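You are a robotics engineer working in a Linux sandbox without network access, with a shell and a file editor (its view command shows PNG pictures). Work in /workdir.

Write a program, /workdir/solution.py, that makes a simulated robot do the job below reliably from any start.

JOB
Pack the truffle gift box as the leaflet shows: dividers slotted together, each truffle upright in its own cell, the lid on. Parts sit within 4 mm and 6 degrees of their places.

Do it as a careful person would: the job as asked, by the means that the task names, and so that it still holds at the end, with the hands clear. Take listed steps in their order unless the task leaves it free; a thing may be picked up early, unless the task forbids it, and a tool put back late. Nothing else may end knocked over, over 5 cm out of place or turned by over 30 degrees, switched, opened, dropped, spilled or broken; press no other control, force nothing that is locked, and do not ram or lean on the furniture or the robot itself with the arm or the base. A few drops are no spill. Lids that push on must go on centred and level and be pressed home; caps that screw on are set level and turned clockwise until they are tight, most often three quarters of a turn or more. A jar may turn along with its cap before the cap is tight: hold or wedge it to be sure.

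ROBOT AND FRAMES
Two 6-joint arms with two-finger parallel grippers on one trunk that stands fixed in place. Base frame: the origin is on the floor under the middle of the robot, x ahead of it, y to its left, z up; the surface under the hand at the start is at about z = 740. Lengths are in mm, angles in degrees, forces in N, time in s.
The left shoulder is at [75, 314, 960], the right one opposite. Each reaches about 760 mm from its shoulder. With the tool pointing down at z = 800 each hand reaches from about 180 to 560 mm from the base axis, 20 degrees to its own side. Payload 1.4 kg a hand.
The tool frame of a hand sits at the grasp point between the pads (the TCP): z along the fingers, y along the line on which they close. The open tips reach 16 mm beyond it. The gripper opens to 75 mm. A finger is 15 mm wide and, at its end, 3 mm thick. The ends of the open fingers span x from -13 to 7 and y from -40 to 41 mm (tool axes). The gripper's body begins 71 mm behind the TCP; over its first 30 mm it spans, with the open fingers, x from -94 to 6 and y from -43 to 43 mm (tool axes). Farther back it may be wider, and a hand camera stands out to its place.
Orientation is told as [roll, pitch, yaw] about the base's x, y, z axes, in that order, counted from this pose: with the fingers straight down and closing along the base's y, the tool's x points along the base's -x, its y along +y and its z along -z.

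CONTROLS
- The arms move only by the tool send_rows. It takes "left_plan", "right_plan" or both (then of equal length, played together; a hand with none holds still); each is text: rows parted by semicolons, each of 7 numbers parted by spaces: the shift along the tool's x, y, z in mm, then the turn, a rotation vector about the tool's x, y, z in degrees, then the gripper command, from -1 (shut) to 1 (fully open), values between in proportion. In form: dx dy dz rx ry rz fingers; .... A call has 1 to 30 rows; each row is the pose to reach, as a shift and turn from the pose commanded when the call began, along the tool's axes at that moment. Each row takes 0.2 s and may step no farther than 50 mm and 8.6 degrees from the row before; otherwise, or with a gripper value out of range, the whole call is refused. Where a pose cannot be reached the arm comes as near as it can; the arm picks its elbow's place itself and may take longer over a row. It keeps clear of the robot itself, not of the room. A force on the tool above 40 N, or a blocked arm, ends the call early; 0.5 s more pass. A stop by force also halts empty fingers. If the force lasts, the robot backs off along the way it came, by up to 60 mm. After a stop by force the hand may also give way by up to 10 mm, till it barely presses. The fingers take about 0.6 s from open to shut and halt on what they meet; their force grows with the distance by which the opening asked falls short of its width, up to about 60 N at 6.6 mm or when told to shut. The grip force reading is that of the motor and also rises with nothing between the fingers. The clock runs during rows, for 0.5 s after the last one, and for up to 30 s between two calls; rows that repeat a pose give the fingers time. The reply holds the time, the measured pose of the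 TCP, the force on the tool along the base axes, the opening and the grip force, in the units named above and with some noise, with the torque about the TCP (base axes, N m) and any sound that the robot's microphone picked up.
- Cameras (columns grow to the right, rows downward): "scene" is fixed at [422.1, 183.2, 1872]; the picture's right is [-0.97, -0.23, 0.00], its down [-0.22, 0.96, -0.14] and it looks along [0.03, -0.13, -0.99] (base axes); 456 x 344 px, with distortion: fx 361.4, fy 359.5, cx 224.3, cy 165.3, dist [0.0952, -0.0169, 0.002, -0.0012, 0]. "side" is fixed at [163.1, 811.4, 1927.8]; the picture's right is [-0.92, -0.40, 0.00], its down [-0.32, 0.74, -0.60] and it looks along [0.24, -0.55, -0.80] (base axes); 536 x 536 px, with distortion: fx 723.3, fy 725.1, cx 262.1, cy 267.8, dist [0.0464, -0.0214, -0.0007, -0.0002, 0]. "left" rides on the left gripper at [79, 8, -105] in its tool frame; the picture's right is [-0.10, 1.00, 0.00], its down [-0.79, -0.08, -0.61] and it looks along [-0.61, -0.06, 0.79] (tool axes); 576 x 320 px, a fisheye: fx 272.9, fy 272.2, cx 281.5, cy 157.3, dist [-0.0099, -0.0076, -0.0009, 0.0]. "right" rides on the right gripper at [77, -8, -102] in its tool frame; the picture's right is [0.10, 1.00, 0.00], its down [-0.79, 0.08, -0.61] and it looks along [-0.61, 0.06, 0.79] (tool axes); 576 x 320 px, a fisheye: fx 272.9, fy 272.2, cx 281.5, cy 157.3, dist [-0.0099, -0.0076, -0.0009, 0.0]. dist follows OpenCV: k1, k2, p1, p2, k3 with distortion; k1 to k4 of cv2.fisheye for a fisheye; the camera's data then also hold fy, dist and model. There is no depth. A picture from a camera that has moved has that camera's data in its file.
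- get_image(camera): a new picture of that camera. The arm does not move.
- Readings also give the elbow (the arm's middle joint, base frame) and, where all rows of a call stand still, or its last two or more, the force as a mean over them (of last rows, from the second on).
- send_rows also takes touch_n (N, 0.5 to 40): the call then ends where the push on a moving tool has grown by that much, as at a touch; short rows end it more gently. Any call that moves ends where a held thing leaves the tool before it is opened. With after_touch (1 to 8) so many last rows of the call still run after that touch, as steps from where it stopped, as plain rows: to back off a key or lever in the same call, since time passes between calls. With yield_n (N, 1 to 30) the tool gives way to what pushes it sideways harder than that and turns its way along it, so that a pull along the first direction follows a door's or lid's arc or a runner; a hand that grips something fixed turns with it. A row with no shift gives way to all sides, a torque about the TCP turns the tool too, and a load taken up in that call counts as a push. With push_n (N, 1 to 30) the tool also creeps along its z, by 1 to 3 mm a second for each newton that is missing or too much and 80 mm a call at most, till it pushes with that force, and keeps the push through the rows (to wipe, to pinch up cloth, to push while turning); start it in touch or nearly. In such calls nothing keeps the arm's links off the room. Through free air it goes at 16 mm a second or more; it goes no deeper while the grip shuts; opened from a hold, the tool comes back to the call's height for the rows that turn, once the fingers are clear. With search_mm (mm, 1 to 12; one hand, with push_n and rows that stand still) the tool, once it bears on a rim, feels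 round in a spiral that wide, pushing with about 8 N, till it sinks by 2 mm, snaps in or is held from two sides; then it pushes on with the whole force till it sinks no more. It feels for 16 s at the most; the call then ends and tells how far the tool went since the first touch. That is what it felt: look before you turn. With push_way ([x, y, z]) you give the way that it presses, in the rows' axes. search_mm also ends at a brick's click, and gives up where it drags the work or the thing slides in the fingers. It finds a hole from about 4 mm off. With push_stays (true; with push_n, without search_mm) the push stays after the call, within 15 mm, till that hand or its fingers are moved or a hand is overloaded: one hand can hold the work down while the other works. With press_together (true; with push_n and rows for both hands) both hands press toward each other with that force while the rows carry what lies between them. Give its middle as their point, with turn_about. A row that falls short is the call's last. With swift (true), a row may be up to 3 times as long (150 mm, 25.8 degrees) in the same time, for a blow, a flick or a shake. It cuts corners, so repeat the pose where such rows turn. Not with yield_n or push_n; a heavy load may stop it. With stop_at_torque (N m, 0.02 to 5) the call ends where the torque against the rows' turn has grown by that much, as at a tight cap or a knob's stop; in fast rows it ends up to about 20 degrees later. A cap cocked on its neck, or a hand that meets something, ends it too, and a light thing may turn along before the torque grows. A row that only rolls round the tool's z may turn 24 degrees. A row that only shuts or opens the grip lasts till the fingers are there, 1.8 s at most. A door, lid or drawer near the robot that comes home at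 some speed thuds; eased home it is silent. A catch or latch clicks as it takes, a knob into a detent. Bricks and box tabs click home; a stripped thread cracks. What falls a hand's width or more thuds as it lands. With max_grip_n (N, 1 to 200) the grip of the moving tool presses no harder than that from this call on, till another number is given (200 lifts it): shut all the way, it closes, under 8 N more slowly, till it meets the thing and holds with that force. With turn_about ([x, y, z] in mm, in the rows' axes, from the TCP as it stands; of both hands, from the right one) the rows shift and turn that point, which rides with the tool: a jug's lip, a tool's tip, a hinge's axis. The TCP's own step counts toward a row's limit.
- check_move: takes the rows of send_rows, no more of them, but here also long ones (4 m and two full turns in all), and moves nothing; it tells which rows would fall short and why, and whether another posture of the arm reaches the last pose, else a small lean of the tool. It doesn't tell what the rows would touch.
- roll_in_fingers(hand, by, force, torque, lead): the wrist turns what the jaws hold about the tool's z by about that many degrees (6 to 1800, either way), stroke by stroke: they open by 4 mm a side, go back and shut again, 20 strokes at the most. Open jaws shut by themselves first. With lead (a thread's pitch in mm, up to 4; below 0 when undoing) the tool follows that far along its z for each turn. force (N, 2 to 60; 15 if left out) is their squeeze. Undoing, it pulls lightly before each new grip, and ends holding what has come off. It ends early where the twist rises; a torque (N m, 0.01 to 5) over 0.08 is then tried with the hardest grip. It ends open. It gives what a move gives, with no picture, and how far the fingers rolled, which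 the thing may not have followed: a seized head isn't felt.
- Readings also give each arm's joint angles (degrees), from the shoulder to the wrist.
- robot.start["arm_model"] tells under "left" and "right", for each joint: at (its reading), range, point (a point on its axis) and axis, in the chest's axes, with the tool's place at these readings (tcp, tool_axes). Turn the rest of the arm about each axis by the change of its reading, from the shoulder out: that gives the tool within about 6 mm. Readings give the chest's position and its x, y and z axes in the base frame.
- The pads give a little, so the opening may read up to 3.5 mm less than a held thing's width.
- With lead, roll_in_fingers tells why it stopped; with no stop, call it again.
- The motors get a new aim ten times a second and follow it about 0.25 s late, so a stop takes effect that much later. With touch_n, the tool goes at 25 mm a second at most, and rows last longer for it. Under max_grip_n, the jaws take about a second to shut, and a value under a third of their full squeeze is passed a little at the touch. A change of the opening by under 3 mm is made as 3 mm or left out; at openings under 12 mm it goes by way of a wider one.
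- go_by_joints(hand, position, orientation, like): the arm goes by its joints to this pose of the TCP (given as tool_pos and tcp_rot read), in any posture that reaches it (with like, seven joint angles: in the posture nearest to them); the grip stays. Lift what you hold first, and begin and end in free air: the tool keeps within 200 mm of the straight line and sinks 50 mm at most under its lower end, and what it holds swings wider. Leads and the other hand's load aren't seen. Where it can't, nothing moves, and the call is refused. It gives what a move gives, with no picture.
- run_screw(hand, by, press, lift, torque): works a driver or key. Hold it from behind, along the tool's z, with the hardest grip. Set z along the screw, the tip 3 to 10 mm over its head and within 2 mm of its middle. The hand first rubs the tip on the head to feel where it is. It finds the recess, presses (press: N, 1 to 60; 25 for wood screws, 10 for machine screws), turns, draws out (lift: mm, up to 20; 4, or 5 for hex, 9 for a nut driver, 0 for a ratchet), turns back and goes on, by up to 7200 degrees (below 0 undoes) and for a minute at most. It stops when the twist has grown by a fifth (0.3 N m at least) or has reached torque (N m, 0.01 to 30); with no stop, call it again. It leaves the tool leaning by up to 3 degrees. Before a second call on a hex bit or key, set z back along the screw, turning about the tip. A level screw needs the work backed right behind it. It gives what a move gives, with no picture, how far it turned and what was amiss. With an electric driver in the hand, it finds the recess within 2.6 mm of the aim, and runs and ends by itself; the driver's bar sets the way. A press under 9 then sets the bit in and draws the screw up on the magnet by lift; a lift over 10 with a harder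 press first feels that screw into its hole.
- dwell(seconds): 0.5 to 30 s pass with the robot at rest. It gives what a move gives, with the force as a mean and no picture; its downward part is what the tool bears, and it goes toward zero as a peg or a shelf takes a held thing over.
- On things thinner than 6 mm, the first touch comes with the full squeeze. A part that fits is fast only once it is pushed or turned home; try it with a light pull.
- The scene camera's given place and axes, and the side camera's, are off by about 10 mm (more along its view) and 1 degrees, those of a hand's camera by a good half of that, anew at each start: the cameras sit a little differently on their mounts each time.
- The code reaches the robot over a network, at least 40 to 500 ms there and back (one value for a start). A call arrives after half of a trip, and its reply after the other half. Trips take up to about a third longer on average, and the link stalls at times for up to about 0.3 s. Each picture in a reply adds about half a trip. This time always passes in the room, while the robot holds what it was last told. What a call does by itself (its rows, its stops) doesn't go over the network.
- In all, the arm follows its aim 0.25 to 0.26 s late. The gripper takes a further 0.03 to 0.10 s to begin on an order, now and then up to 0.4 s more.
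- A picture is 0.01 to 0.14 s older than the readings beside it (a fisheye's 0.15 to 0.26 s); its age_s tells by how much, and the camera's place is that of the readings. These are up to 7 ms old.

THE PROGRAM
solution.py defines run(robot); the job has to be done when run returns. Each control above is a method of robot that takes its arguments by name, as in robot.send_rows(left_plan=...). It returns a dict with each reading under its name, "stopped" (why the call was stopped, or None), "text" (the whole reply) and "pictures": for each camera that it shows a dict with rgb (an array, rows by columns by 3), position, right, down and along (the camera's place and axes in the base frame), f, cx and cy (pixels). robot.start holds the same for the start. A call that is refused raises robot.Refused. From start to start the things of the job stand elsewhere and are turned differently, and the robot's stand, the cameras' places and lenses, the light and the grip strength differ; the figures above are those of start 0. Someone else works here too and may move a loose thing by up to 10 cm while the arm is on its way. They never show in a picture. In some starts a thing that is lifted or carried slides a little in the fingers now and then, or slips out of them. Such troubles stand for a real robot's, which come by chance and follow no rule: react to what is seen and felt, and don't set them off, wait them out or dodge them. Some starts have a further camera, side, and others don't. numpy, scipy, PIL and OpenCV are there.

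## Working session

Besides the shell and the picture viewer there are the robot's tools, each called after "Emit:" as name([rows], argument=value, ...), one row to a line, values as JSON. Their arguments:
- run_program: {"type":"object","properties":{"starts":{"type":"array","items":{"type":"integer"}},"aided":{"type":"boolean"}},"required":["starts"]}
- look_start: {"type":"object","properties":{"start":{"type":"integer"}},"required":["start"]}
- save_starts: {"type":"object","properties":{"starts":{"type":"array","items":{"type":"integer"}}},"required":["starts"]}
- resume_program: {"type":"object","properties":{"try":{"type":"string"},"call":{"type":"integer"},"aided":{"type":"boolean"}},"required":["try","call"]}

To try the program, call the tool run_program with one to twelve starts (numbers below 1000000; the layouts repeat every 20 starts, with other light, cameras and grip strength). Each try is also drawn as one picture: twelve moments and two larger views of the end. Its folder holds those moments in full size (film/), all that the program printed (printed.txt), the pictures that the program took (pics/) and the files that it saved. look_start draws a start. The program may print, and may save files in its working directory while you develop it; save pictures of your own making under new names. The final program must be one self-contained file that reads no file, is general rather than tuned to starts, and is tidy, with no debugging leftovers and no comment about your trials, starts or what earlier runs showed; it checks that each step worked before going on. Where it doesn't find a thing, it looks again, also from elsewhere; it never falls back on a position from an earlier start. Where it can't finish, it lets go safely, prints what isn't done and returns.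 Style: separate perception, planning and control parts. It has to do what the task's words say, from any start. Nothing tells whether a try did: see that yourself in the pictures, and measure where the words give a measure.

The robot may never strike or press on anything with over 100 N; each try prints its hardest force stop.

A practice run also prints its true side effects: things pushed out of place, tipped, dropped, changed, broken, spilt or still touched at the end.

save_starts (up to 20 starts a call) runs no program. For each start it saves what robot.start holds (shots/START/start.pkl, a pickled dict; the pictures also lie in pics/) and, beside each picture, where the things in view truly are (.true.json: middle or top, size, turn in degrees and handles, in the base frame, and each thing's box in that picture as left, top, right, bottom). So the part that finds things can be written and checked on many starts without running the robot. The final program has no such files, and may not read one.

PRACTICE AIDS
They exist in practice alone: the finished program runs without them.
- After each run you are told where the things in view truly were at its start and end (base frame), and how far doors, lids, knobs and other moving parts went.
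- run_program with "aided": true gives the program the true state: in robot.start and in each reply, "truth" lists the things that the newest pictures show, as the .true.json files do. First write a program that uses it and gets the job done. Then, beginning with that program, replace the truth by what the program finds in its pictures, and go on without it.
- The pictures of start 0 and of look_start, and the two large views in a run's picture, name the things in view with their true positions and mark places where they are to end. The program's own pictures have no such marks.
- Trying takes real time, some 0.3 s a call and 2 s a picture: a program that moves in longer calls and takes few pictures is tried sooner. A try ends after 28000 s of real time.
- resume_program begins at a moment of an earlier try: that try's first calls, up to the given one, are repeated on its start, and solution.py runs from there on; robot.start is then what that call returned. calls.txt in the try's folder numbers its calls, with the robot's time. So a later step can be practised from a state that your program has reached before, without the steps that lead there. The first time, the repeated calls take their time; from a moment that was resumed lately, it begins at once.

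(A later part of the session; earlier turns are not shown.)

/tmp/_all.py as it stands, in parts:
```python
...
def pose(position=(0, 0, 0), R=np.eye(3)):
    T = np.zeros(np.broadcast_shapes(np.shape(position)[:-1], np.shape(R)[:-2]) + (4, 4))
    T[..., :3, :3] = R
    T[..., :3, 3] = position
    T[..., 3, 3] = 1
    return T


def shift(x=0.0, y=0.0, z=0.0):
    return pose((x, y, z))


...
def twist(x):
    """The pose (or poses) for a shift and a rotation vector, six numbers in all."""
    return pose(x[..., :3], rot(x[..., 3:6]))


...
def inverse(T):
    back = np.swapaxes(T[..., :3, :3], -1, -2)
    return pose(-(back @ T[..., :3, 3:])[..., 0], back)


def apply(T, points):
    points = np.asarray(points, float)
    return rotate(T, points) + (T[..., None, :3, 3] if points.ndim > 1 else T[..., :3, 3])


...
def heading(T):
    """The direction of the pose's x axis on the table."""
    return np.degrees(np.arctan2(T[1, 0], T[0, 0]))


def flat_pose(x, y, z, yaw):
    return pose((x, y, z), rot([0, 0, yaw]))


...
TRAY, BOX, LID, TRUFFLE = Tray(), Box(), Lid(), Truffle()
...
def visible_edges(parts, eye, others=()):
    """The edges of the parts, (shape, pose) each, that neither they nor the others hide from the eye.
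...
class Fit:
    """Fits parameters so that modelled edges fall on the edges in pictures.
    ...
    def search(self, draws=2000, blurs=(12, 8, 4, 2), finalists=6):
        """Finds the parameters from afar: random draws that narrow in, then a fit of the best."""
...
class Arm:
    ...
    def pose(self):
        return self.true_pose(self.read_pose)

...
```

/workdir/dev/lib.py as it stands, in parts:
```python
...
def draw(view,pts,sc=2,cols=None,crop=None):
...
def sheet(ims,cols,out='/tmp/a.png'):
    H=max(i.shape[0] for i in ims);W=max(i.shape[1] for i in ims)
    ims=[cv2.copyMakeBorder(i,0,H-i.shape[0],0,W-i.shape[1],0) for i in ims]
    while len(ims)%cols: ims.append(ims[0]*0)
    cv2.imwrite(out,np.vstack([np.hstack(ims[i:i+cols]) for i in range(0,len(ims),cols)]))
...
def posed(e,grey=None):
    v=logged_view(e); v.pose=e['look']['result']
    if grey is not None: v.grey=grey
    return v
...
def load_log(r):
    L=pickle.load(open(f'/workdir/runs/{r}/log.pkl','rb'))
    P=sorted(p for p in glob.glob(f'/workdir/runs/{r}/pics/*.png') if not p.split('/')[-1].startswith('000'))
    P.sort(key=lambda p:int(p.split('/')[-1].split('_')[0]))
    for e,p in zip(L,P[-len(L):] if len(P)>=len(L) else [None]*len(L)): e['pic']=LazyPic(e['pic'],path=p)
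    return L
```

View /tmp/a.png

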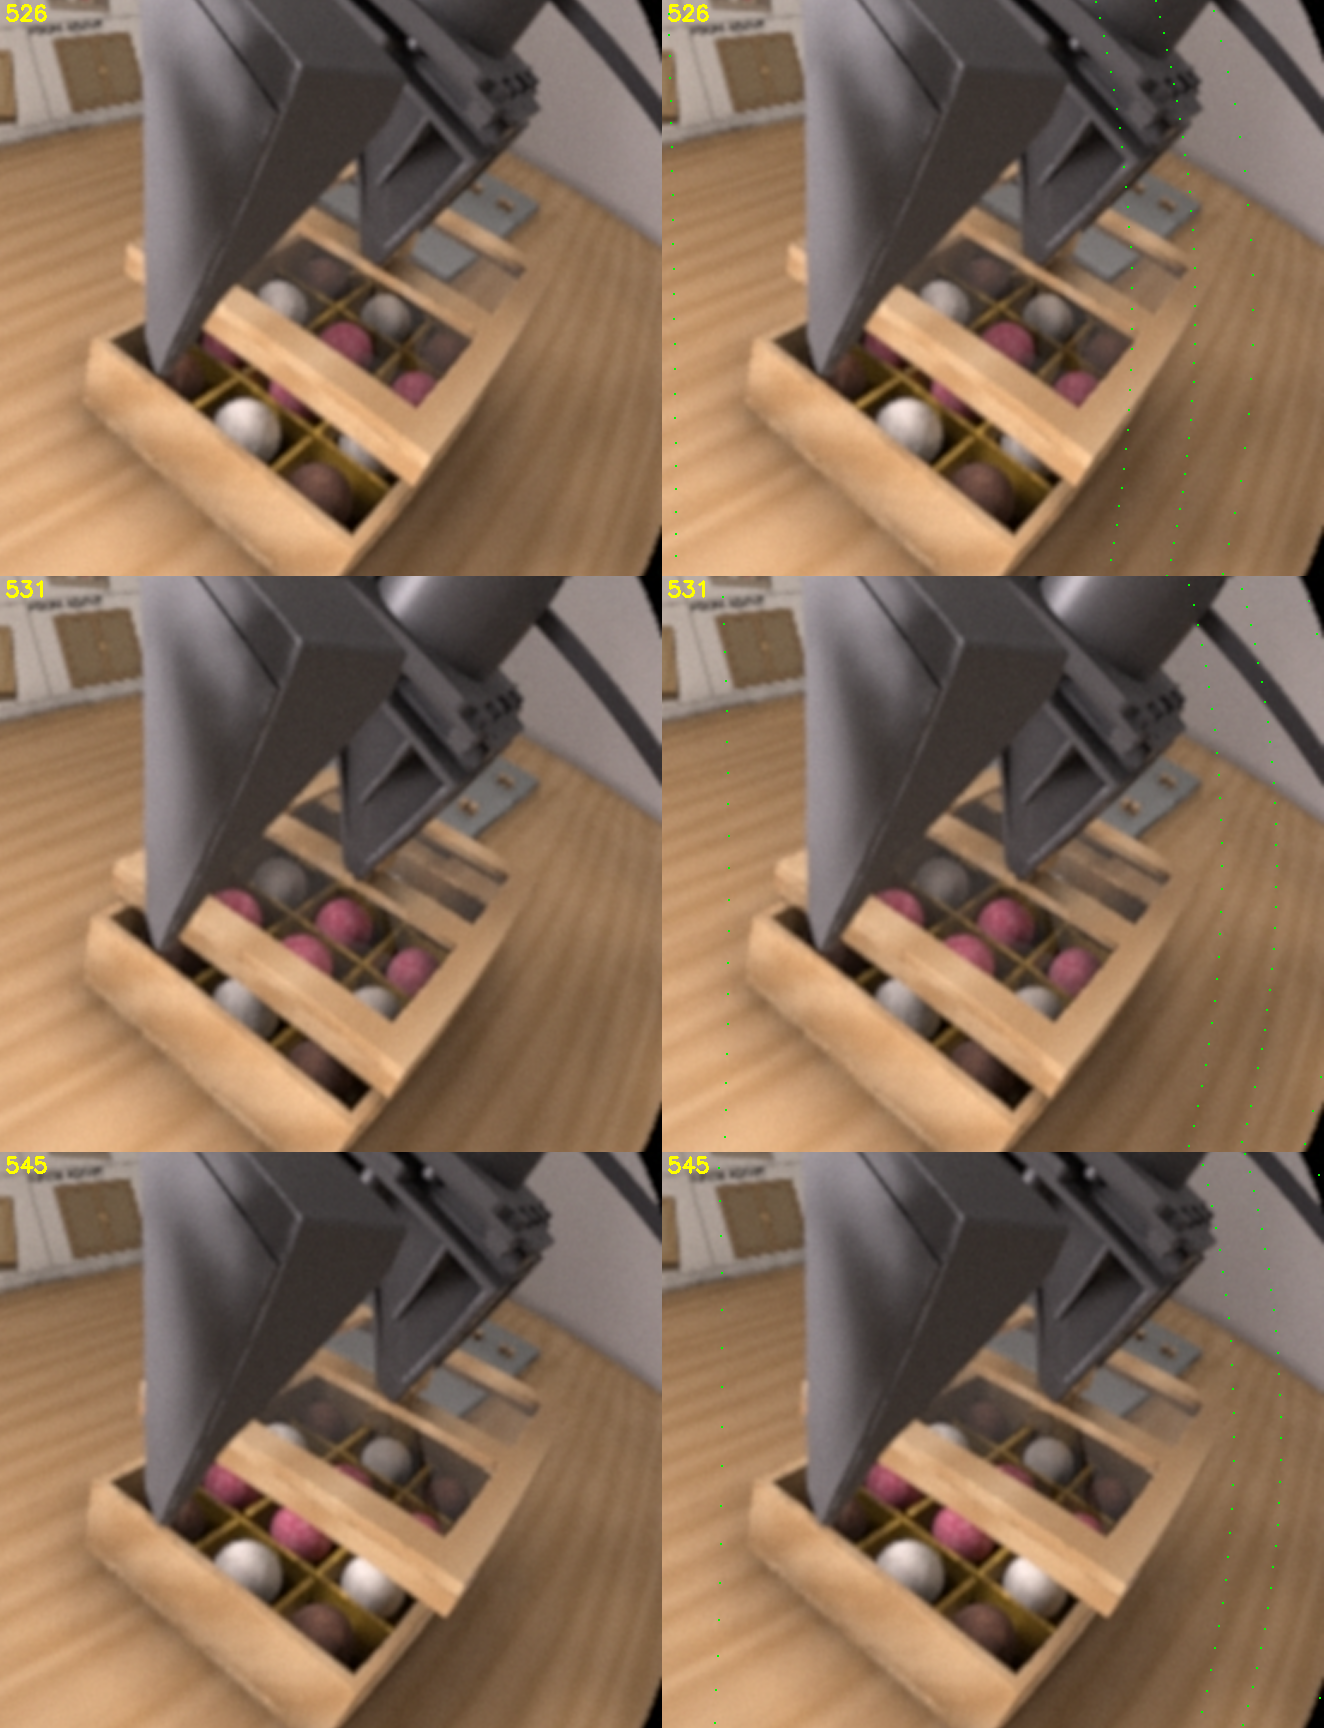

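```bash
cd /workdir; cat > /tmp/v.py <<'E'
import sys; sys.path.insert(0,'dev')
from lib import *
L=load_log('039_start3109')
E={e['n']:e for e in L if e['cam']=='left'}
ims=[]
for n in [526,531,545,550]:
    e=E[n]; v=posed(e)
    l=[x for x in open('runs/039_start3109/notes.txt') if x.split()[0]==str(n) and ' lid [' in x and 'locate' not in x][0]
    T=twist(np.array(l[l.index('[')+1:l.index(']')].split(),float))
    pts=[visible_edges([(LID,T)],v.pose[:3,3]).points, visible_edges([(BOX,np.eye(4))],v.pose[:3,3],[(LID,T)]).points]
    im=draw(v,[apply(inverse(v.pose),p) for p in pts],sc=3,crop=(310,90,550,300))
    cv2.putText(im,str(n),(5,20),0,0.7,(0,255,255),2)
    ims.append(im)
sheet(ims,2)
E
python /tmp/v.py; sed -n 1,108p src/35_fit.py
```

```text
class Fit:
    """Fits parameters so that modelled edges fall on the edges in pictures.

    A sight is (view, edges, placer): placer(x) gives the edges' pose in the
    view's camera frame. spread holds the prior standard deviations of x round zero;
    slack is how many pixels the model itself may be off.
    """

    def __init__(self, sights, spread, x=None, slack=1.0):
        self.sights = [sight for sight in sights if len(sight[1])]
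        self.spread, self.slack = np.asarray(spread, float), slack
        self.x = np.zeros(len(self.spread)) if x is None else x
        self.shown = self.matched = [np.zeros(0, bool) for _ in self.sights]

    def _outlines(self, x, stride=1):
        outlines = []
        for view, edges, placer in self.sights:
            T = placer(x)
            outlines.append(view.outline(apply(T, edges.points[::stride]), rotate(T, edges.tangents[::stride])))
        return outlines

    def _jacobian(self, at, normals):
        nudged = self.x + 0.01 * np.eye(len(self.x))
        pixels = np.concatenate([view.pixels(apply(placer(nudged), edges.points))
                                 for view, edges, placer in self.sights], 1)
        return ((pixels - at) * normals).sum(2).T / 0.01

    def _scores(self, xs, blur, stride):
        if len(xs) > 1500:
            return np.concatenate([self._scores(half, blur, stride) for half in np.array_split(xs, 2)])
        responses = [view.edge_response(at, normals, edges.signed[::stride], blur)
                     for (view, edges, _), (at, normals) in zip(self.sights, self._outlines(xs, stride))]
        return np.concatenate(responses, -1).mean(-1) - 0.002 * ((xs / self.spread) ** 2).sum(-1)

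    def search(self, draws=2000, blurs=(12, 8, 4, 2), finalists=6):
        """Finds the parameters from afar: random draws that narrow in, then a fit of the best."""
        if not self.sights:
            return self
        random = np.random.default_rng(0)
        stride = max(1, sum(len(edges) for _, edges, _ in self.sights) // 130)
        xs = random.normal(size=(draws, len(self.x))) * self.spread * 1.2
        xs[0] = self.x
        at, normals = (np.vstack(part) for part in zip(*self._outlines(self.x)))
        jacobian = self._jacobian(at, normals)
        stiffness = jacobian.T @ jacobian / len(at)
        for blur in blurs:
            best = self._distinct(xs, self._scores(xs, blur, stride), stiffness, blur / 3, 40)
            steps = np.linalg.inv(stiffness * 9 / blur ** 2 + np.diag(6 / self.spread ** 2))
            xs = np.repeat(best, 30, 0)
            xs = np.vstack([best, xs + random.normal(size=xs.shape) @ np.linalg.cholesky(steps).T])
        results = []
        for x in [self.x, *self._distinct(xs, self._scores(xs, blurs[-1], stride), stiffness, 2.5, finalists)]:
            self.x = x
            self.refine((5, 3, 2))
            results.append((self.weights.sum() - 0.5 * ((self.x / self.spread) ** 2).sum(), self.x))
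        self.x = max(results, key=lambda result: result[0])[1]
        return self.refine((2, 2))

    @staticmethod
    def _distinct(xs, scores, stiffness, gap, count):
        """The best of xs that lie at least gap pixels from each other."""
        xs, chosen = xs[np.argsort(-scores)], []
        while len(xs) and len(chosen) < count:
            chosen.append(xs[0])
            away = xs - xs[0]
            xs = xs[((away @ stiffness) * away).sum(1) > gap ** 2]
        return np.array(chosen)

    def refine(self, reaches=(6, 4, 2.5, 2)):
        for reach in reaches if self.sights else ():
            self._step(max(reach, 2 * self.slack))
        return self

    def _step(self, reach):
        outlines = self._outlines(self.x)
        self.shown = [view.shows(at) for (view, _, _), (at, _) in zip(self.sights, outlines)]
        found = [view.edges_near(at, normals, edges.signed, reach)
                 for (view, edges, _), (at, normals) in zip(self.sights, outlines)]
        at, normals = (np.vstack(part) for part in zip(*outlines))
        offsets, strengths = (np.vstack(part) for part in zip(*found))
        clear = strengths ** 2 / (strengths ** 2 + 0.04 ** 2) * np.concatenate(self.shown)[:, None]
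        jacobian = self._jacobian(at, normals)
        prior = np.diag(self.spread ** -2.0)
        step = np.zeros(len(self.x))
        rows = np.arange(len(at))
        for width in np.geomspace(0.6 * reach, max(0.25 * reach, 0.8 * self.slack), 5):
            misses = offsets - (jacobian @ step)[:, None]
            weights = clear / (1 + (misses / width) ** 2) ** 2
            chosen = weights.argmax(1)
            weight = weights[rows, chosen] / max(width, 1.0) ** 2
            information = jacobian.T @ (jacobian * weight[:, None]) + prior
            step = np.linalg.solve(information, jacobian.T @ (weight * offsets[rows, chosen]) - prior @ self.x)
        self.x = self.x + step
        self.weights = weights[rows, chosen]
        good = (np.abs(offsets[rows, chosen] - jacobian @ step) < self.slack) & (clear[rows, chosen] > 0.2)
        self.matched = np.split(good, np.cumsum([len(s) for s in self.shown])[:-1])

    @property
    def support(self):
        """The share of the visible model edges that the pictures confirm."""
        return sum(m.sum() for m in self.matched) / max(10, sum(s.sum() for s in self.shown))

    @property
    def quality(self):
        """How clear and close the matched edges are, over all modelled ones, 0 to 1."""
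        return self.weights.mean() if self.sights else 0.0
```

View /tmp/a.png

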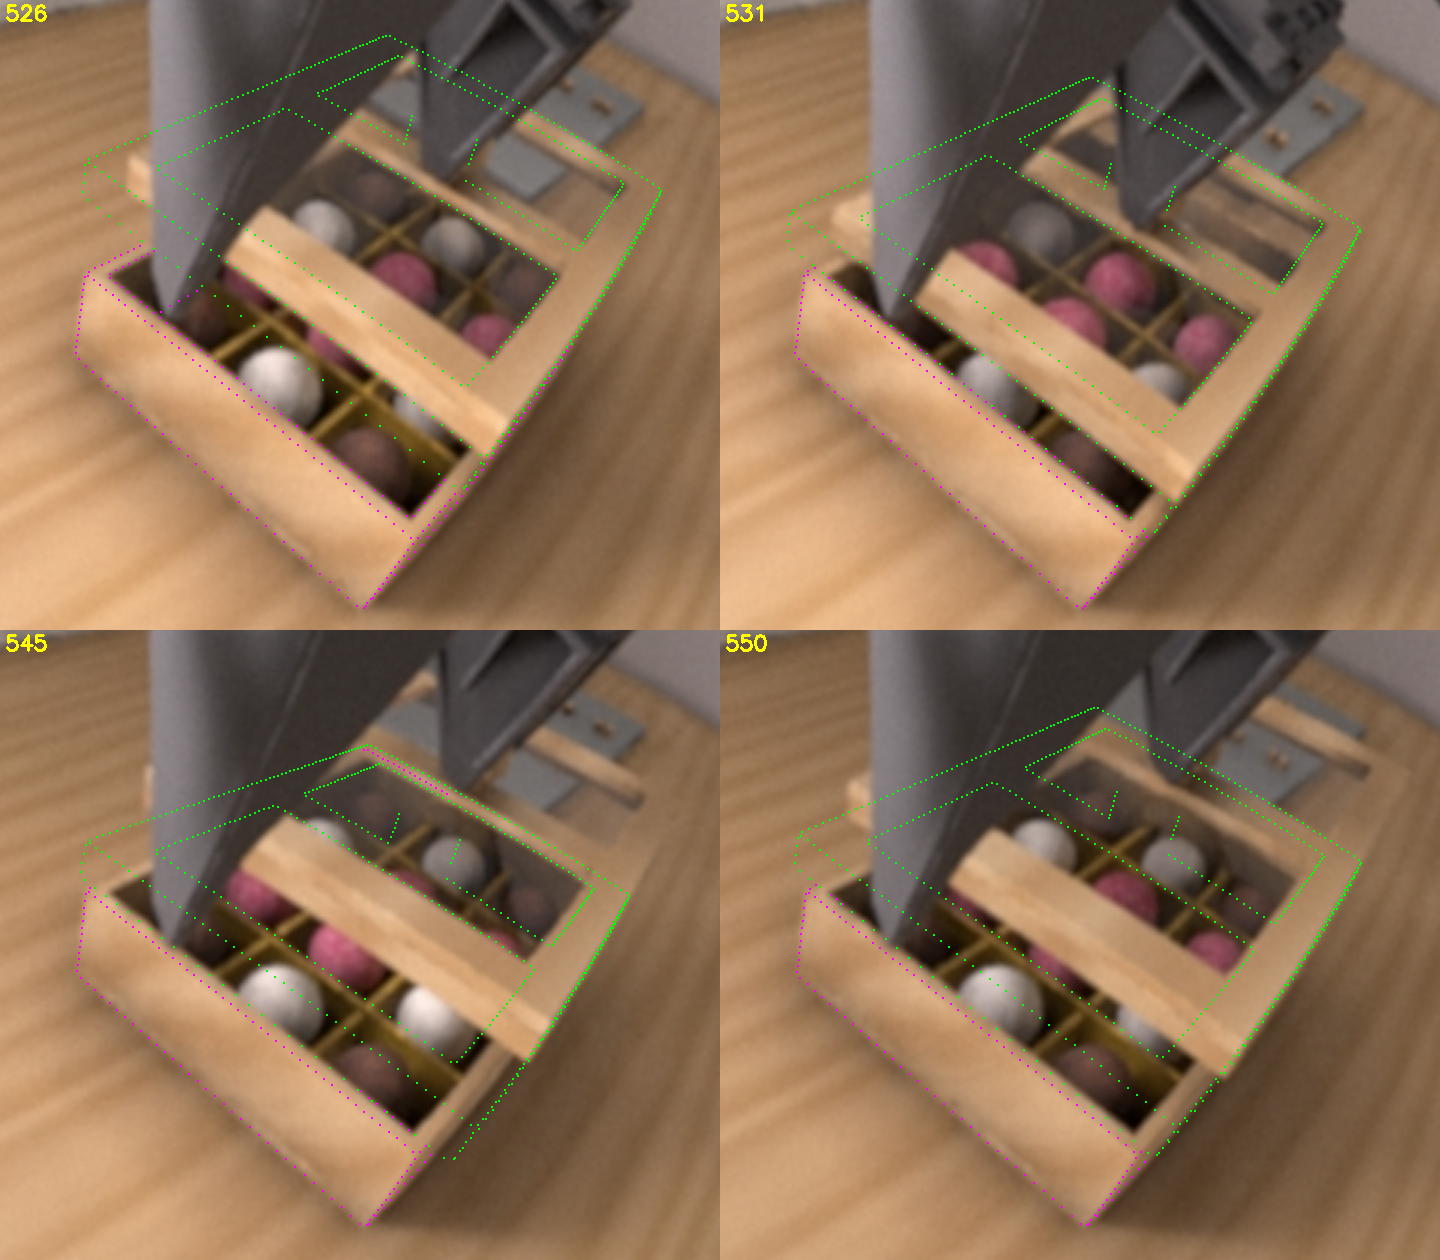

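```bash
cd /workdir; cat > /tmp/st.py <<'E'
import glob,re,numpy as np
def vec(l): return np.array(l[l.index('[')+1:l.index(']')].split(),float)
for r in sorted(glob.glob('runs/03[569]_start*')):
    try: t=open(r+'/notes.txt').read()
    except: continue
    if 'step put the lid' not in t: continue
    first=[l for l in t.split('\n') if 'locate right box' in l]
    L=t[t.index('step put the lid'):].split('\n')
    S=[l for l in L if ' in_hand ' in l]
    print(r[-4:],vec(S[0])[:3].round(), ' '.join(l.split()[3] for l in S[:12]))
E
python /tmp/st.py; sed -n 1,166p src/30_view.py
```

```text
1001 [ 2. -4.  6.] 0.81 0.83 0.84 0.85 0.84 0.87 0.81 0.82 0.85 0.84 0.80 0.89
1002 [-6.  5.  2.] 0.86 0.80 0.81 0.80 0.78 0.80 0.85 0.79 0.89
1003 [ 1.  1. -1.] 0.88 0.82 0.84 0.94
1008 [8. 5. 2.] 0.65 0.61 0.65 0.73
1015 [-3.  6.  6.] 0.78 0.84 0.84 0.94
1005 [-4. -4.  3.] 0.73 0.68 0.72 0.77 0.87
1006 [ 5. -1. -0.] 0.67 0.65 0.64 0.65 0.67 0.65 0.75
1007 [-1.  0.  5.] 0.76 0.68 0.73 0.69 0.70 0.75
1010 [4. 5. 3.] 0.88 0.79 0.78 0.87
1011 [1. 2. 1.] 0.80 0.83 0.81 0.80 0.81 0.90
1012 [-6. -2.  4.] 0.79 0.83 0.83 0.86 0.93
1013 [-0.  1.  2.] 0.84 0.82 0.85 0.87 0.81 0.85 0.85 0.86 0.87 0.86 0.83 0.89
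1014 [12. -2.  7.] 0.58 0.70 0.71 0.74 0.74 0.78 0.83
1016 [-10.  -1.   2.] 0.81 0.82 0.84 0.83 0.82 0.90
1017 [-9. -2.  5.] 0.76 0.83 0.80 0.81 0.81 0.90
3000 [-6. 13.  3.] 0.78 0.73 0.70 0.69 0.73 0.74 0.88
3004 [-13.   2.   5.] 0.70 0.72 0.75 0.77 0.67 0.68 0.77 0.76 0.69 0.67 0.76 0.71
3013 [-3.  2.  3.] 0.87 0.84 0.87 0.90 0.97
3102 [-5.  4.  3.] 0.84 0.76 0.80 0.79 0.81 0.83 0.77 0.80 0.79 0.80 0.83 0.80
3109 [-7. -1. 10.] 0.68 0.67 0.57 0.46 0.52 0.49 0.53 0.59 0.63 0.60 0.62 0.59
3110 [2. 7. 0.] 0.89 0.83 0.85 0.91


# ======================================================================
# Perception
# ======================================================================

DULL = 100.0


def warmth(colours):
    """Near 0 for grey things, about 0.2 for wood, more for gold card."""
    return (colours[..., 0] - colours[..., 2]) / (colours.sum(-1) + 30)


def yellowness(colours):
    """Below 0 for pink, near 0 for grey, about 0.12 for wood and 0.25 for gold card."""
    return (colours[..., 1] - colours[..., 2]) / (colours.sum(-1) + 30)


def goldness(colours):
    """About 0.1 more for gold card than for wood or grey, even where it glares."""
    return colours @ (-1, 2, -1) / (colours.sum(-1) + 80)


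class View:
    """One picture with its lens; points are given in the camera's frame."""

    BINS = 24

    def __init__(self, picture):
        self.rgb = np.asarray(picture["rgb"])
        self.height, self.width = self.rgb.shape[:2]
        self.focal = np.array([picture["f"], picture.get("fy", picture["f"])])
        self.centre = np.array([picture["cx"], picture["cy"]])
        self.dist = np.concatenate([np.asarray(picture.get("dist", []), float), np.zeros(5)])
        self.fisheye = picture.get("model") == "fisheye"
        axes = np.array([picture["right"], picture["down"], picture["along"]]).T
        self.pose = pose(picture["position"], Rotation.from_matrix(axes).as_matrix())
        self.image = cv2.GaussianBlur(self.rgb.astype(np.float32), (0, 0), 0.6)
        self.free = np.zeros(self.rgb.shape[:2], np.uint8)
        self.free[3:-3, 3:-3] = 1
        if self.fisheye:
            rows, columns = np.mgrid[:self.height, :self.width]
            self.free[np.hypot(columns - self.centre[0], rows - self.centre[1]) > 1.02 * self.focal[0]] = 0
        self.grey = np.full(3, 125.0)
        self._responses = {}

    def _shaded(self, levels):
        view = copy.copy(self)
        view.image, view._responses = np.repeat(levels[..., None], 3, 2).astype(np.float32), {}
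        return view

    @cached_property
    def tinted(self):
        """The same view with grey things bright, and wood and glare dark, whatever the light."""
        glare = np.maximum(self.image[..., 0] - 205, 0)
        return self._shaded(np.clip(170 - 450 * warmth(self.image) - 1.5 * glare, 20, 230))

    @cached_property
    def golden(self):
        """The same view with gold card bright and all else dark."""
        gold = goldness(cv2.GaussianBlur(self.image, (0, 0), 0.5))
        return self._shaded(np.clip(DULL + 1200 * (gold - np.median(gold[self.free > 0])), DULL, 230))

    def suited_to(self, shape):
        return self.tinted if shape is TRAY else self.golden if isinstance(shape, Divider) else self

    def _distort(self, x, y):
        k = self.dist
        r2 = x * x + y * y
        if self.fisheye:
            gain = 1 + r2 * (k[0] + r2 * (k[1] + r2 * (k[2] + r2 * k[3])))
            return x * gain, y * gain
        r2 = np.minimum(r2, 1.5)
        gain = 1 + r2 * (k[0] + r2 * (k[1] + r2 * k[4]))
        return (x * gain + 2 * k[2] * x * y + k[3] * (r2 + 2 * x * x),
                y * gain + k[2] * (r2 + 2 * y * y) + 2 * k[3] * x * y)

    def pixels(self, points):
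        x, y, z = points[..., 0], points[..., 1], points[..., 2]
        if self.fisheye:
            r = np.maximum(np.hypot(x, y), 1e-6)
            scale = np.minimum(np.arctan2(r, z), 1.6) / r
        else:
            scale = 1 / np.maximum(z, 1.0)
        return np.stack(self._distort(x * scale, y * scale), -1) * self.focal + self.centre

    def outline(self, points, tangents):
        """The pixels of edge points and the edges' normals in the picture."""
        at = self.pixels(points)
        along = unit(self.pixels(points + 0.5 * tangents) - at)
        return at, np.stack([-along[..., 1], along[..., 0]], -1)

    def _indices(self, at):
        return (np.clip(np.rint(at[..., 1]).astype(int), 0, self.height - 1),
                np.clip(np.rint(at[..., 0]).astype(int), 0, self.width - 1))

    def shows(self, at):
        return self.free[self._indices(at)] > 0

    def hide(self, corners, margin):
        """Leaves the convex hull of these points out of all later searches."""
        hull = cv2.convexHull(np.rint(self.pixels(corners)).astype(np.int32))
        cv2.fillConvexPoly(self.free, hull, 0)
        cv2.polylines(self.free, [hull], True, 0, 2 * margin + 1)
        self._responses = {}

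    def colours(self, at):
        count = at.size // 2
        rows = np.resize(at.astype(np.float32), (count // 256 + 1, 256, 2))
        found = cv2.remap(self.image, rows, None, cv2.INTER_LINEAR, borderMode=cv2.BORDER_REPLICATE)
        return found.reshape(-1, 3)[:count].reshape(at.shape[:-1] + (3,))

    def sample(self, points):
        """The colours at points of the frame that the view is posed in, and whether they show."""
        at = self.pixels(apply(inverse(self.pose), points))
        return self.colours(at), self.shows(at)

    def edge_response(self, at, normals, signed, blur):
        """How clearly an edge with this normal passes within some pixels of each place, 0 to 1."""
        if blur not in self._responses:
            self._responses[blur] = self._response_maps(blur)
        maps, rows, columns = self._responses[blur], *self._indices(at)
        if blur > 3:
            rows, columns = rows // 2, columns // 2
        bins = np.rint(np.arctan2(normals[..., 1], normals[..., 0]) * self.BINS / (2 * np.pi)).astype(int)
        reverse = maps[(bins + self.BINS // 2) % self.BINS, rows, columns]
        return np.maximum(maps[bins % self.BINS, rows, columns], np.where(signed, 0.3, 1.0) * reverse) / 255

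    def _response_maps(self, blur):
        """One map of bytes for each direction."""
        if 0 not in self._responses:
            smooth = cv2.GaussianBlur(self.image, (0, 0), 0.7)
            level = cv2.GaussianBlur(smooth.mean(2), (0, 0), 2)[..., None] + 25
            gx = cv2.Sobel(smooth, -1, 1, 0, scale=1 / 8) / level
            gy = cv2.Sobel(smooth, -1, 0, 1, scale=1 / 8) / level
            xx, xy, yy = (gx * gx).sum(2), (gx * gy).sum(2), (gy * gy).sum(2)
            strength = (xx + yy) / (xx + yy + 0.045 ** 2) * self.free
            direction = 0.5 * np.arctan2(2 * xy, xx - yy)
            direction += np.pi * (gx.sum(2) * np.cos(direction) + gy.sum(2) * np.sin(direction) < 0)
            angles = np.arange(self.BINS, dtype=np.float32) * np.float32(2 * np.pi / self.BINS)
            self._responses[0] = np.array([np.uint8(255 * strength * np.exp(16 * (np.cos(direction - angle) - 1)) + 0.5)
                                           for angle in angles])
        maps = self._responses[0]
        if blur > 3:
            quarters = [maps[:, i:i + self.height - 1:2, j:j + self.width - 1:2] for i in (0, 1) for j in (0, 1)]
            maps, blur = np.pad(np.maximum.reduce(quarters), ((0, 0), (0, 1), (0, 1))), blur // 2
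        disc = cv2.getStructuringElement(cv2.MORPH_ELLIPSE, (2 * (blur // 2) + 1,) * 2)
        return np.array([cv2.GaussianBlur(cv2.dilate(m, disc), (0, 0), 0.6 * blur) for m in maps])

    def edges_near(self, at, normals, signed, reach, count=4):
        """The offsets along the normals and the strengths of the clearest edges within reach."""
        steps = np.arange(-reach - 1.5, reach + 1.6, 0.5)
        line = at[:, None] + steps[:, None] * normals[:, None]
        along = np.stack([normals[:, 1], -normals[:, 0]], -1)[:, None]
        profile = sum(self.colours(line + d * along) for d in (-1.5, -0.5, 0.5, 1.5)) / 4
        rise = profile[:, 4:] + profile[:, 3:-1] - profile[:, 1:-3] - profile[:, :-4]
        slope = np.linalg.norm(rise, axis=2) / (3 * (profile.mean((1, 2))[:, None] + 25))
        before, here, after = slope[:, :-2], slope[:, 1:-1], slope[:, 2:]
        peak = (here > before) & (here >= after) & self.shows(line[:, 3:-3])
        peak &= ~signed[:, None] | (rise[:, 1:-1] @ (0.45, 0.45, 0.1) > 0)
        offsets = steps[3:-3] + 0.25 * (after - before) / np.maximum(2 * here - before - after, 1e-9)
        strength = np.where(peak, here, 0.0)
        best = np.argsort(-strength, 1)[:, :count]
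        strength = np.take_along_axis(strength, best, 1)
        return np.where(strength > 0, np.take_along_axis(offsets, best, 1), 0.0), strength
```

```bash
cd /workdir; cat > dev/reg4.py <<'E'
import sys,time; sys.path.insert(0,'dev')
from lib import *
def vec(l): return np.array(l[l.index('[')+1:l.index(']')].split(),float)
SP=eval(sys.argv[1]); DR=int(sys.argv[2])
rng=np.random.default_rng(1)
for r in sorted(glob.glob('runs/03[569]_start*')):
    t=open(r+'/notes.txt').read()
    if 'step put the lid' not in t: continue
    l=[x for x in t[t.index('step put the lid'):].split('\n') if x.split()[2:3]==['lid']][0]
    n=int(l.split()[0]); ref=twist(vec(l))
    e=[e for e in load_log(r.split('/')[-1]) if e['n']==n and e['cam']=='left'][-1]
    v=posed(e); guess0=e['look']['covers'][0][1]
    if '3109' in r: ref=guess0
    out=[]
    for k in range(6):
        a=rng.uniform(0,7); g=shift(25*np.cos(a),25*np.sin(a),rng.normal()*4)@(flat_pose(*ref[:3,3],heading(guess0)))
        if '3109' in r: g=shift(*rng.normal(size=3)*3)@guess0
        start=inverse(v.pose)@g
        edges=visible_edges([(LID,np.eye(4))],inverse(start)[:3,3])
        t0=time.time()
        fit=Fit([(v,edges,lambda x:start@twist(x))],SP).search(draws=DR)
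        T=g@twist(fit.x)
        out.append('%.2f/%4.1f'%(fit.support,np.linalg.norm((T-ref)[:3,3])))
    print(r[-4:],*out,'%.1fs'%(time.time()-t0),T[:3,3].round(),flush=True)
E
OMP_NUM_THREADS=1 python dev/reg4.py "(15,15,6,3,3,3)" 5000
```

```text
1001 0.81/ 0.0 0.81/ 0.1 0.81/ 0.1 0.81/ 0.1 0.81/ 0.0 0.81/ 0.1 0.3s [ 2. -3. 61.]
1002 0.86/ 0.0 0.86/ 0.0 0.86/ 0.1 0.86/ 0.1 0.85/ 0.1 0.86/ 0.1 0.4s [ 6. -5. 57.]
1003 0.88/ 0.0 0.88/ 0.3 0.89/ 0.4 0.89/ 0.4 0.87/ 0.1 0.87/ 0.1 0.3s [ 1.  1. 55.]
1008 0.65/ 0.2 0.65/ 0.1 0.65/ 0.1 0.65/ 0.1 0.65/ 0.2 0.65/ 0.1 0.3s [-8. -5. 57.]
1015 0.78/ 0.7 0.78/ 0.6 0.78/ 0.6 0.78/ 0.2 0.78/ 0.1 0.78/ 0.2 0.3s [ 3. -6. 61.]
1005 0.73/ 0.2 0.72/ 0.2 0.73/ 0.2 0.72/ 0.0 0.73/ 0.2 0.73/ 0.0 0.3s [ 4.  4. 58.]
1006 0.67/ 0.0 0.68/ 0.1 0.68/ 0.1 0.68/ 0.1 0.67/ 0.1 0.67/ 0.1 0.3s [ 5. -1. 55.]
1007 0.76/ 0.0 0.76/ 0.0 0.76/ 0.1 0.76/ 0.0 0.76/ 0.0 0.62/14.6 0.4s [-13.   2.  55.]
1010 0.88/ 0.1 0.88/ 0.1 0.86/ 0.1 0.88/ 0.1 0.86/ 0.1 0.86/ 0.1 0.3s [ 4.  5. 58.]
1011 0.80/ 0.0 0.80/ 0.0 0.87/ 0.7 0.81/ 0.0 0.80/ 0.1 0.81/ 0.1 0.4s [-1. -2. 56.]
1012 0.79/ 0.1 0.80/ 0.0 0.80/ 0.0 0.80/ 0.1 0.80/ 0.1 0.78/ 0.0 0.3s [ 6.  2. 59.]
1013 0.83/ 0.0 0.83/ 0.0 0.83/ 0.1 0.84/ 0.0 0.84/ 0.2 0.84/ 0.0 0.3s [ 0. -1. 57.]
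1014 0.70/10.7 0.70/10.6 0.57/ 0.6 0.70/11.0 0.70/10.7 0.69/10.7 0.3s [ 1. -2. 60.]
1016 0.80/ 0.3 0.81/ 0.3 0.80/ 0.2 0.82/ 0.2 0.81/ 0.3 0.81/ 0.3 0.3s [10.  1. 57.]
1017 0.76/ 0.1 0.76/ 0.1 0.76/ 0.0 0.76/ 0.0 0.76/ 0.2 0.76/ 0.0 0.3s [ 9.  2. 60.]
3000 0.77/ 0.2 0.78/ 0.2 0.77/ 0.3 0.81/ 0.7 0.78/ 0.1 0.77/ 0.2 0.3s [  6. -13.  58.]
3004 0.70/ 0.3 0.70/ 0.4 0.71/ 0.1 0.72/ 0.1 0.70/ 0.2 0.72/ 0.1 0.4s [13. -2. 60.]
3013 0.86/ 0.1 0.87/ 0.0 0.86/ 0.0 0.86/ 0.0 0.86/ 0.1 0.86/ 0.1 0.3s [ 3. -2. 58.]
3102 0.84/ 0.1 0.84/ 0.1 0.84/ 0.1 0.84/ 0.1 0.84/ 0.1 0.84/ 0.1 0.3s [ 5. -4. 58.]
3109 0.66/13.5 0.74/23.3 0.74/23.3 0.74/23.2 0.58/37.9 0.58/37.9 0.3s [-38.   3.  55.]
3110 0.88/ 0.0 0.89/ 0.1 0.89/ 0.0 0.89/ 0.0 0.88/ 0.1 0.88/ 0.0 0.3s [ 2.  7. 55.]
```

```bash
cd /workdir; sed -i 's/search(draws=DR)/search(draws=DR,finalists=int(sys.argv[3]))/; s/range(6)/range(10)/' dev/reg4.py; (OMP_NUM_THREADS=1 python dev/reg4.py "(15,15,5,2,2,2)" 8000 25 | grep -e 1007 -e 1014 -e 3109 -e 1008 -e 1006 -e 3004 > /tmp/o1 &  OMP_NUM_THREADS=1 python dev/reg4.py "(15,15,6,3,3,3)" 8000 40 | awk '{b=0; for(i=2;i<=NF;i++) if ($i ~ /\/[1-9][0-9]/) b++; print $1, b, $(NF-4), $(NF-3)}' | tr '\n' ';' > /tmp/o2; wait); cat /tmp/o1 /tmp/o2
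```

```text
1008 0.65/ 0.1 0.64/ 0.1 0.65/ 0.1 0.64/ 0.2 0.65/ 0.1 0.65/ 0.2 0.65/ 0.2 0.65/ 0.2 0.65/ 0.0 0.64/ 0.0 0.8s [-8. -5. 57.]
1006 0.68/ 0.0 0.67/ 0.1 0.68/ 0.0 0.68/ 0.1 0.68/ 0.0 0.68/ 0.0 0.69/ 0.1 0.68/ 0.0 0.68/ 0.1 0.68/ 0.0 0.6s [ 5. -1. 55.]
1007 0.76/ 0.2 0.76/ 0.0 0.76/ 0.0 0.75/ 0.0 0.76/ 0.0 0.75/ 0.1 0.76/ 0.1 0.76/ 0.2 0.75/ 0.0 0.76/ 0.0 0.6s [ 1. -0. 60.]
1014 0.74/10.8 0.69/11.0 0.70/10.8 0.70/10.8 0.69/10.9 0.69/10.6 0.57/ 0.9 0.74/10.8 0.70/10.9 0.69/10.8 0.6s [ 1. -2. 60.]
3004 0.72/ 0.1 0.70/ 0.4 0.70/ 0.3 0.72/ 0.1 0.70/ 0.2 0.72/ 0.1 0.72/ 0.2 0.70/ 0.3 0.70/ 0.2 0.70/ 0.1 0.5s [13. -2. 60.]
3109 0.71/27.1 0.71/27.2 0.71/27.1 0.74/23.4 0.59/37.8 0.71/27.2 0.59/37.8 0.74/23.5 0.74/23.5 0.74/23.5 0.6s [22.  1. 62.]
1001 0 0.7s [;1002 0 0.6s [;1003 0 0.6s [;1008 0 0.1 0.6s;1015 0 0.6s [;1005 0 0.6s [;1006 0 0.5s [;1007 3 0.63/14.5 0.6s;1010 0 0.6s [;1011 0 0.0 0.7s;1012 0 0.5s [;1013 0 0.5s [;1014 7 0.5s [;1016 0 0.1 0.6s;1017 0 0.5s [;3000 0 0.6s [;3004 0 0.1 0.6s;3013 0 0.5s [;3102 0 0.5s [;3109 10 0.58/37.9 0.7s;3110 0 0.6s [;
```

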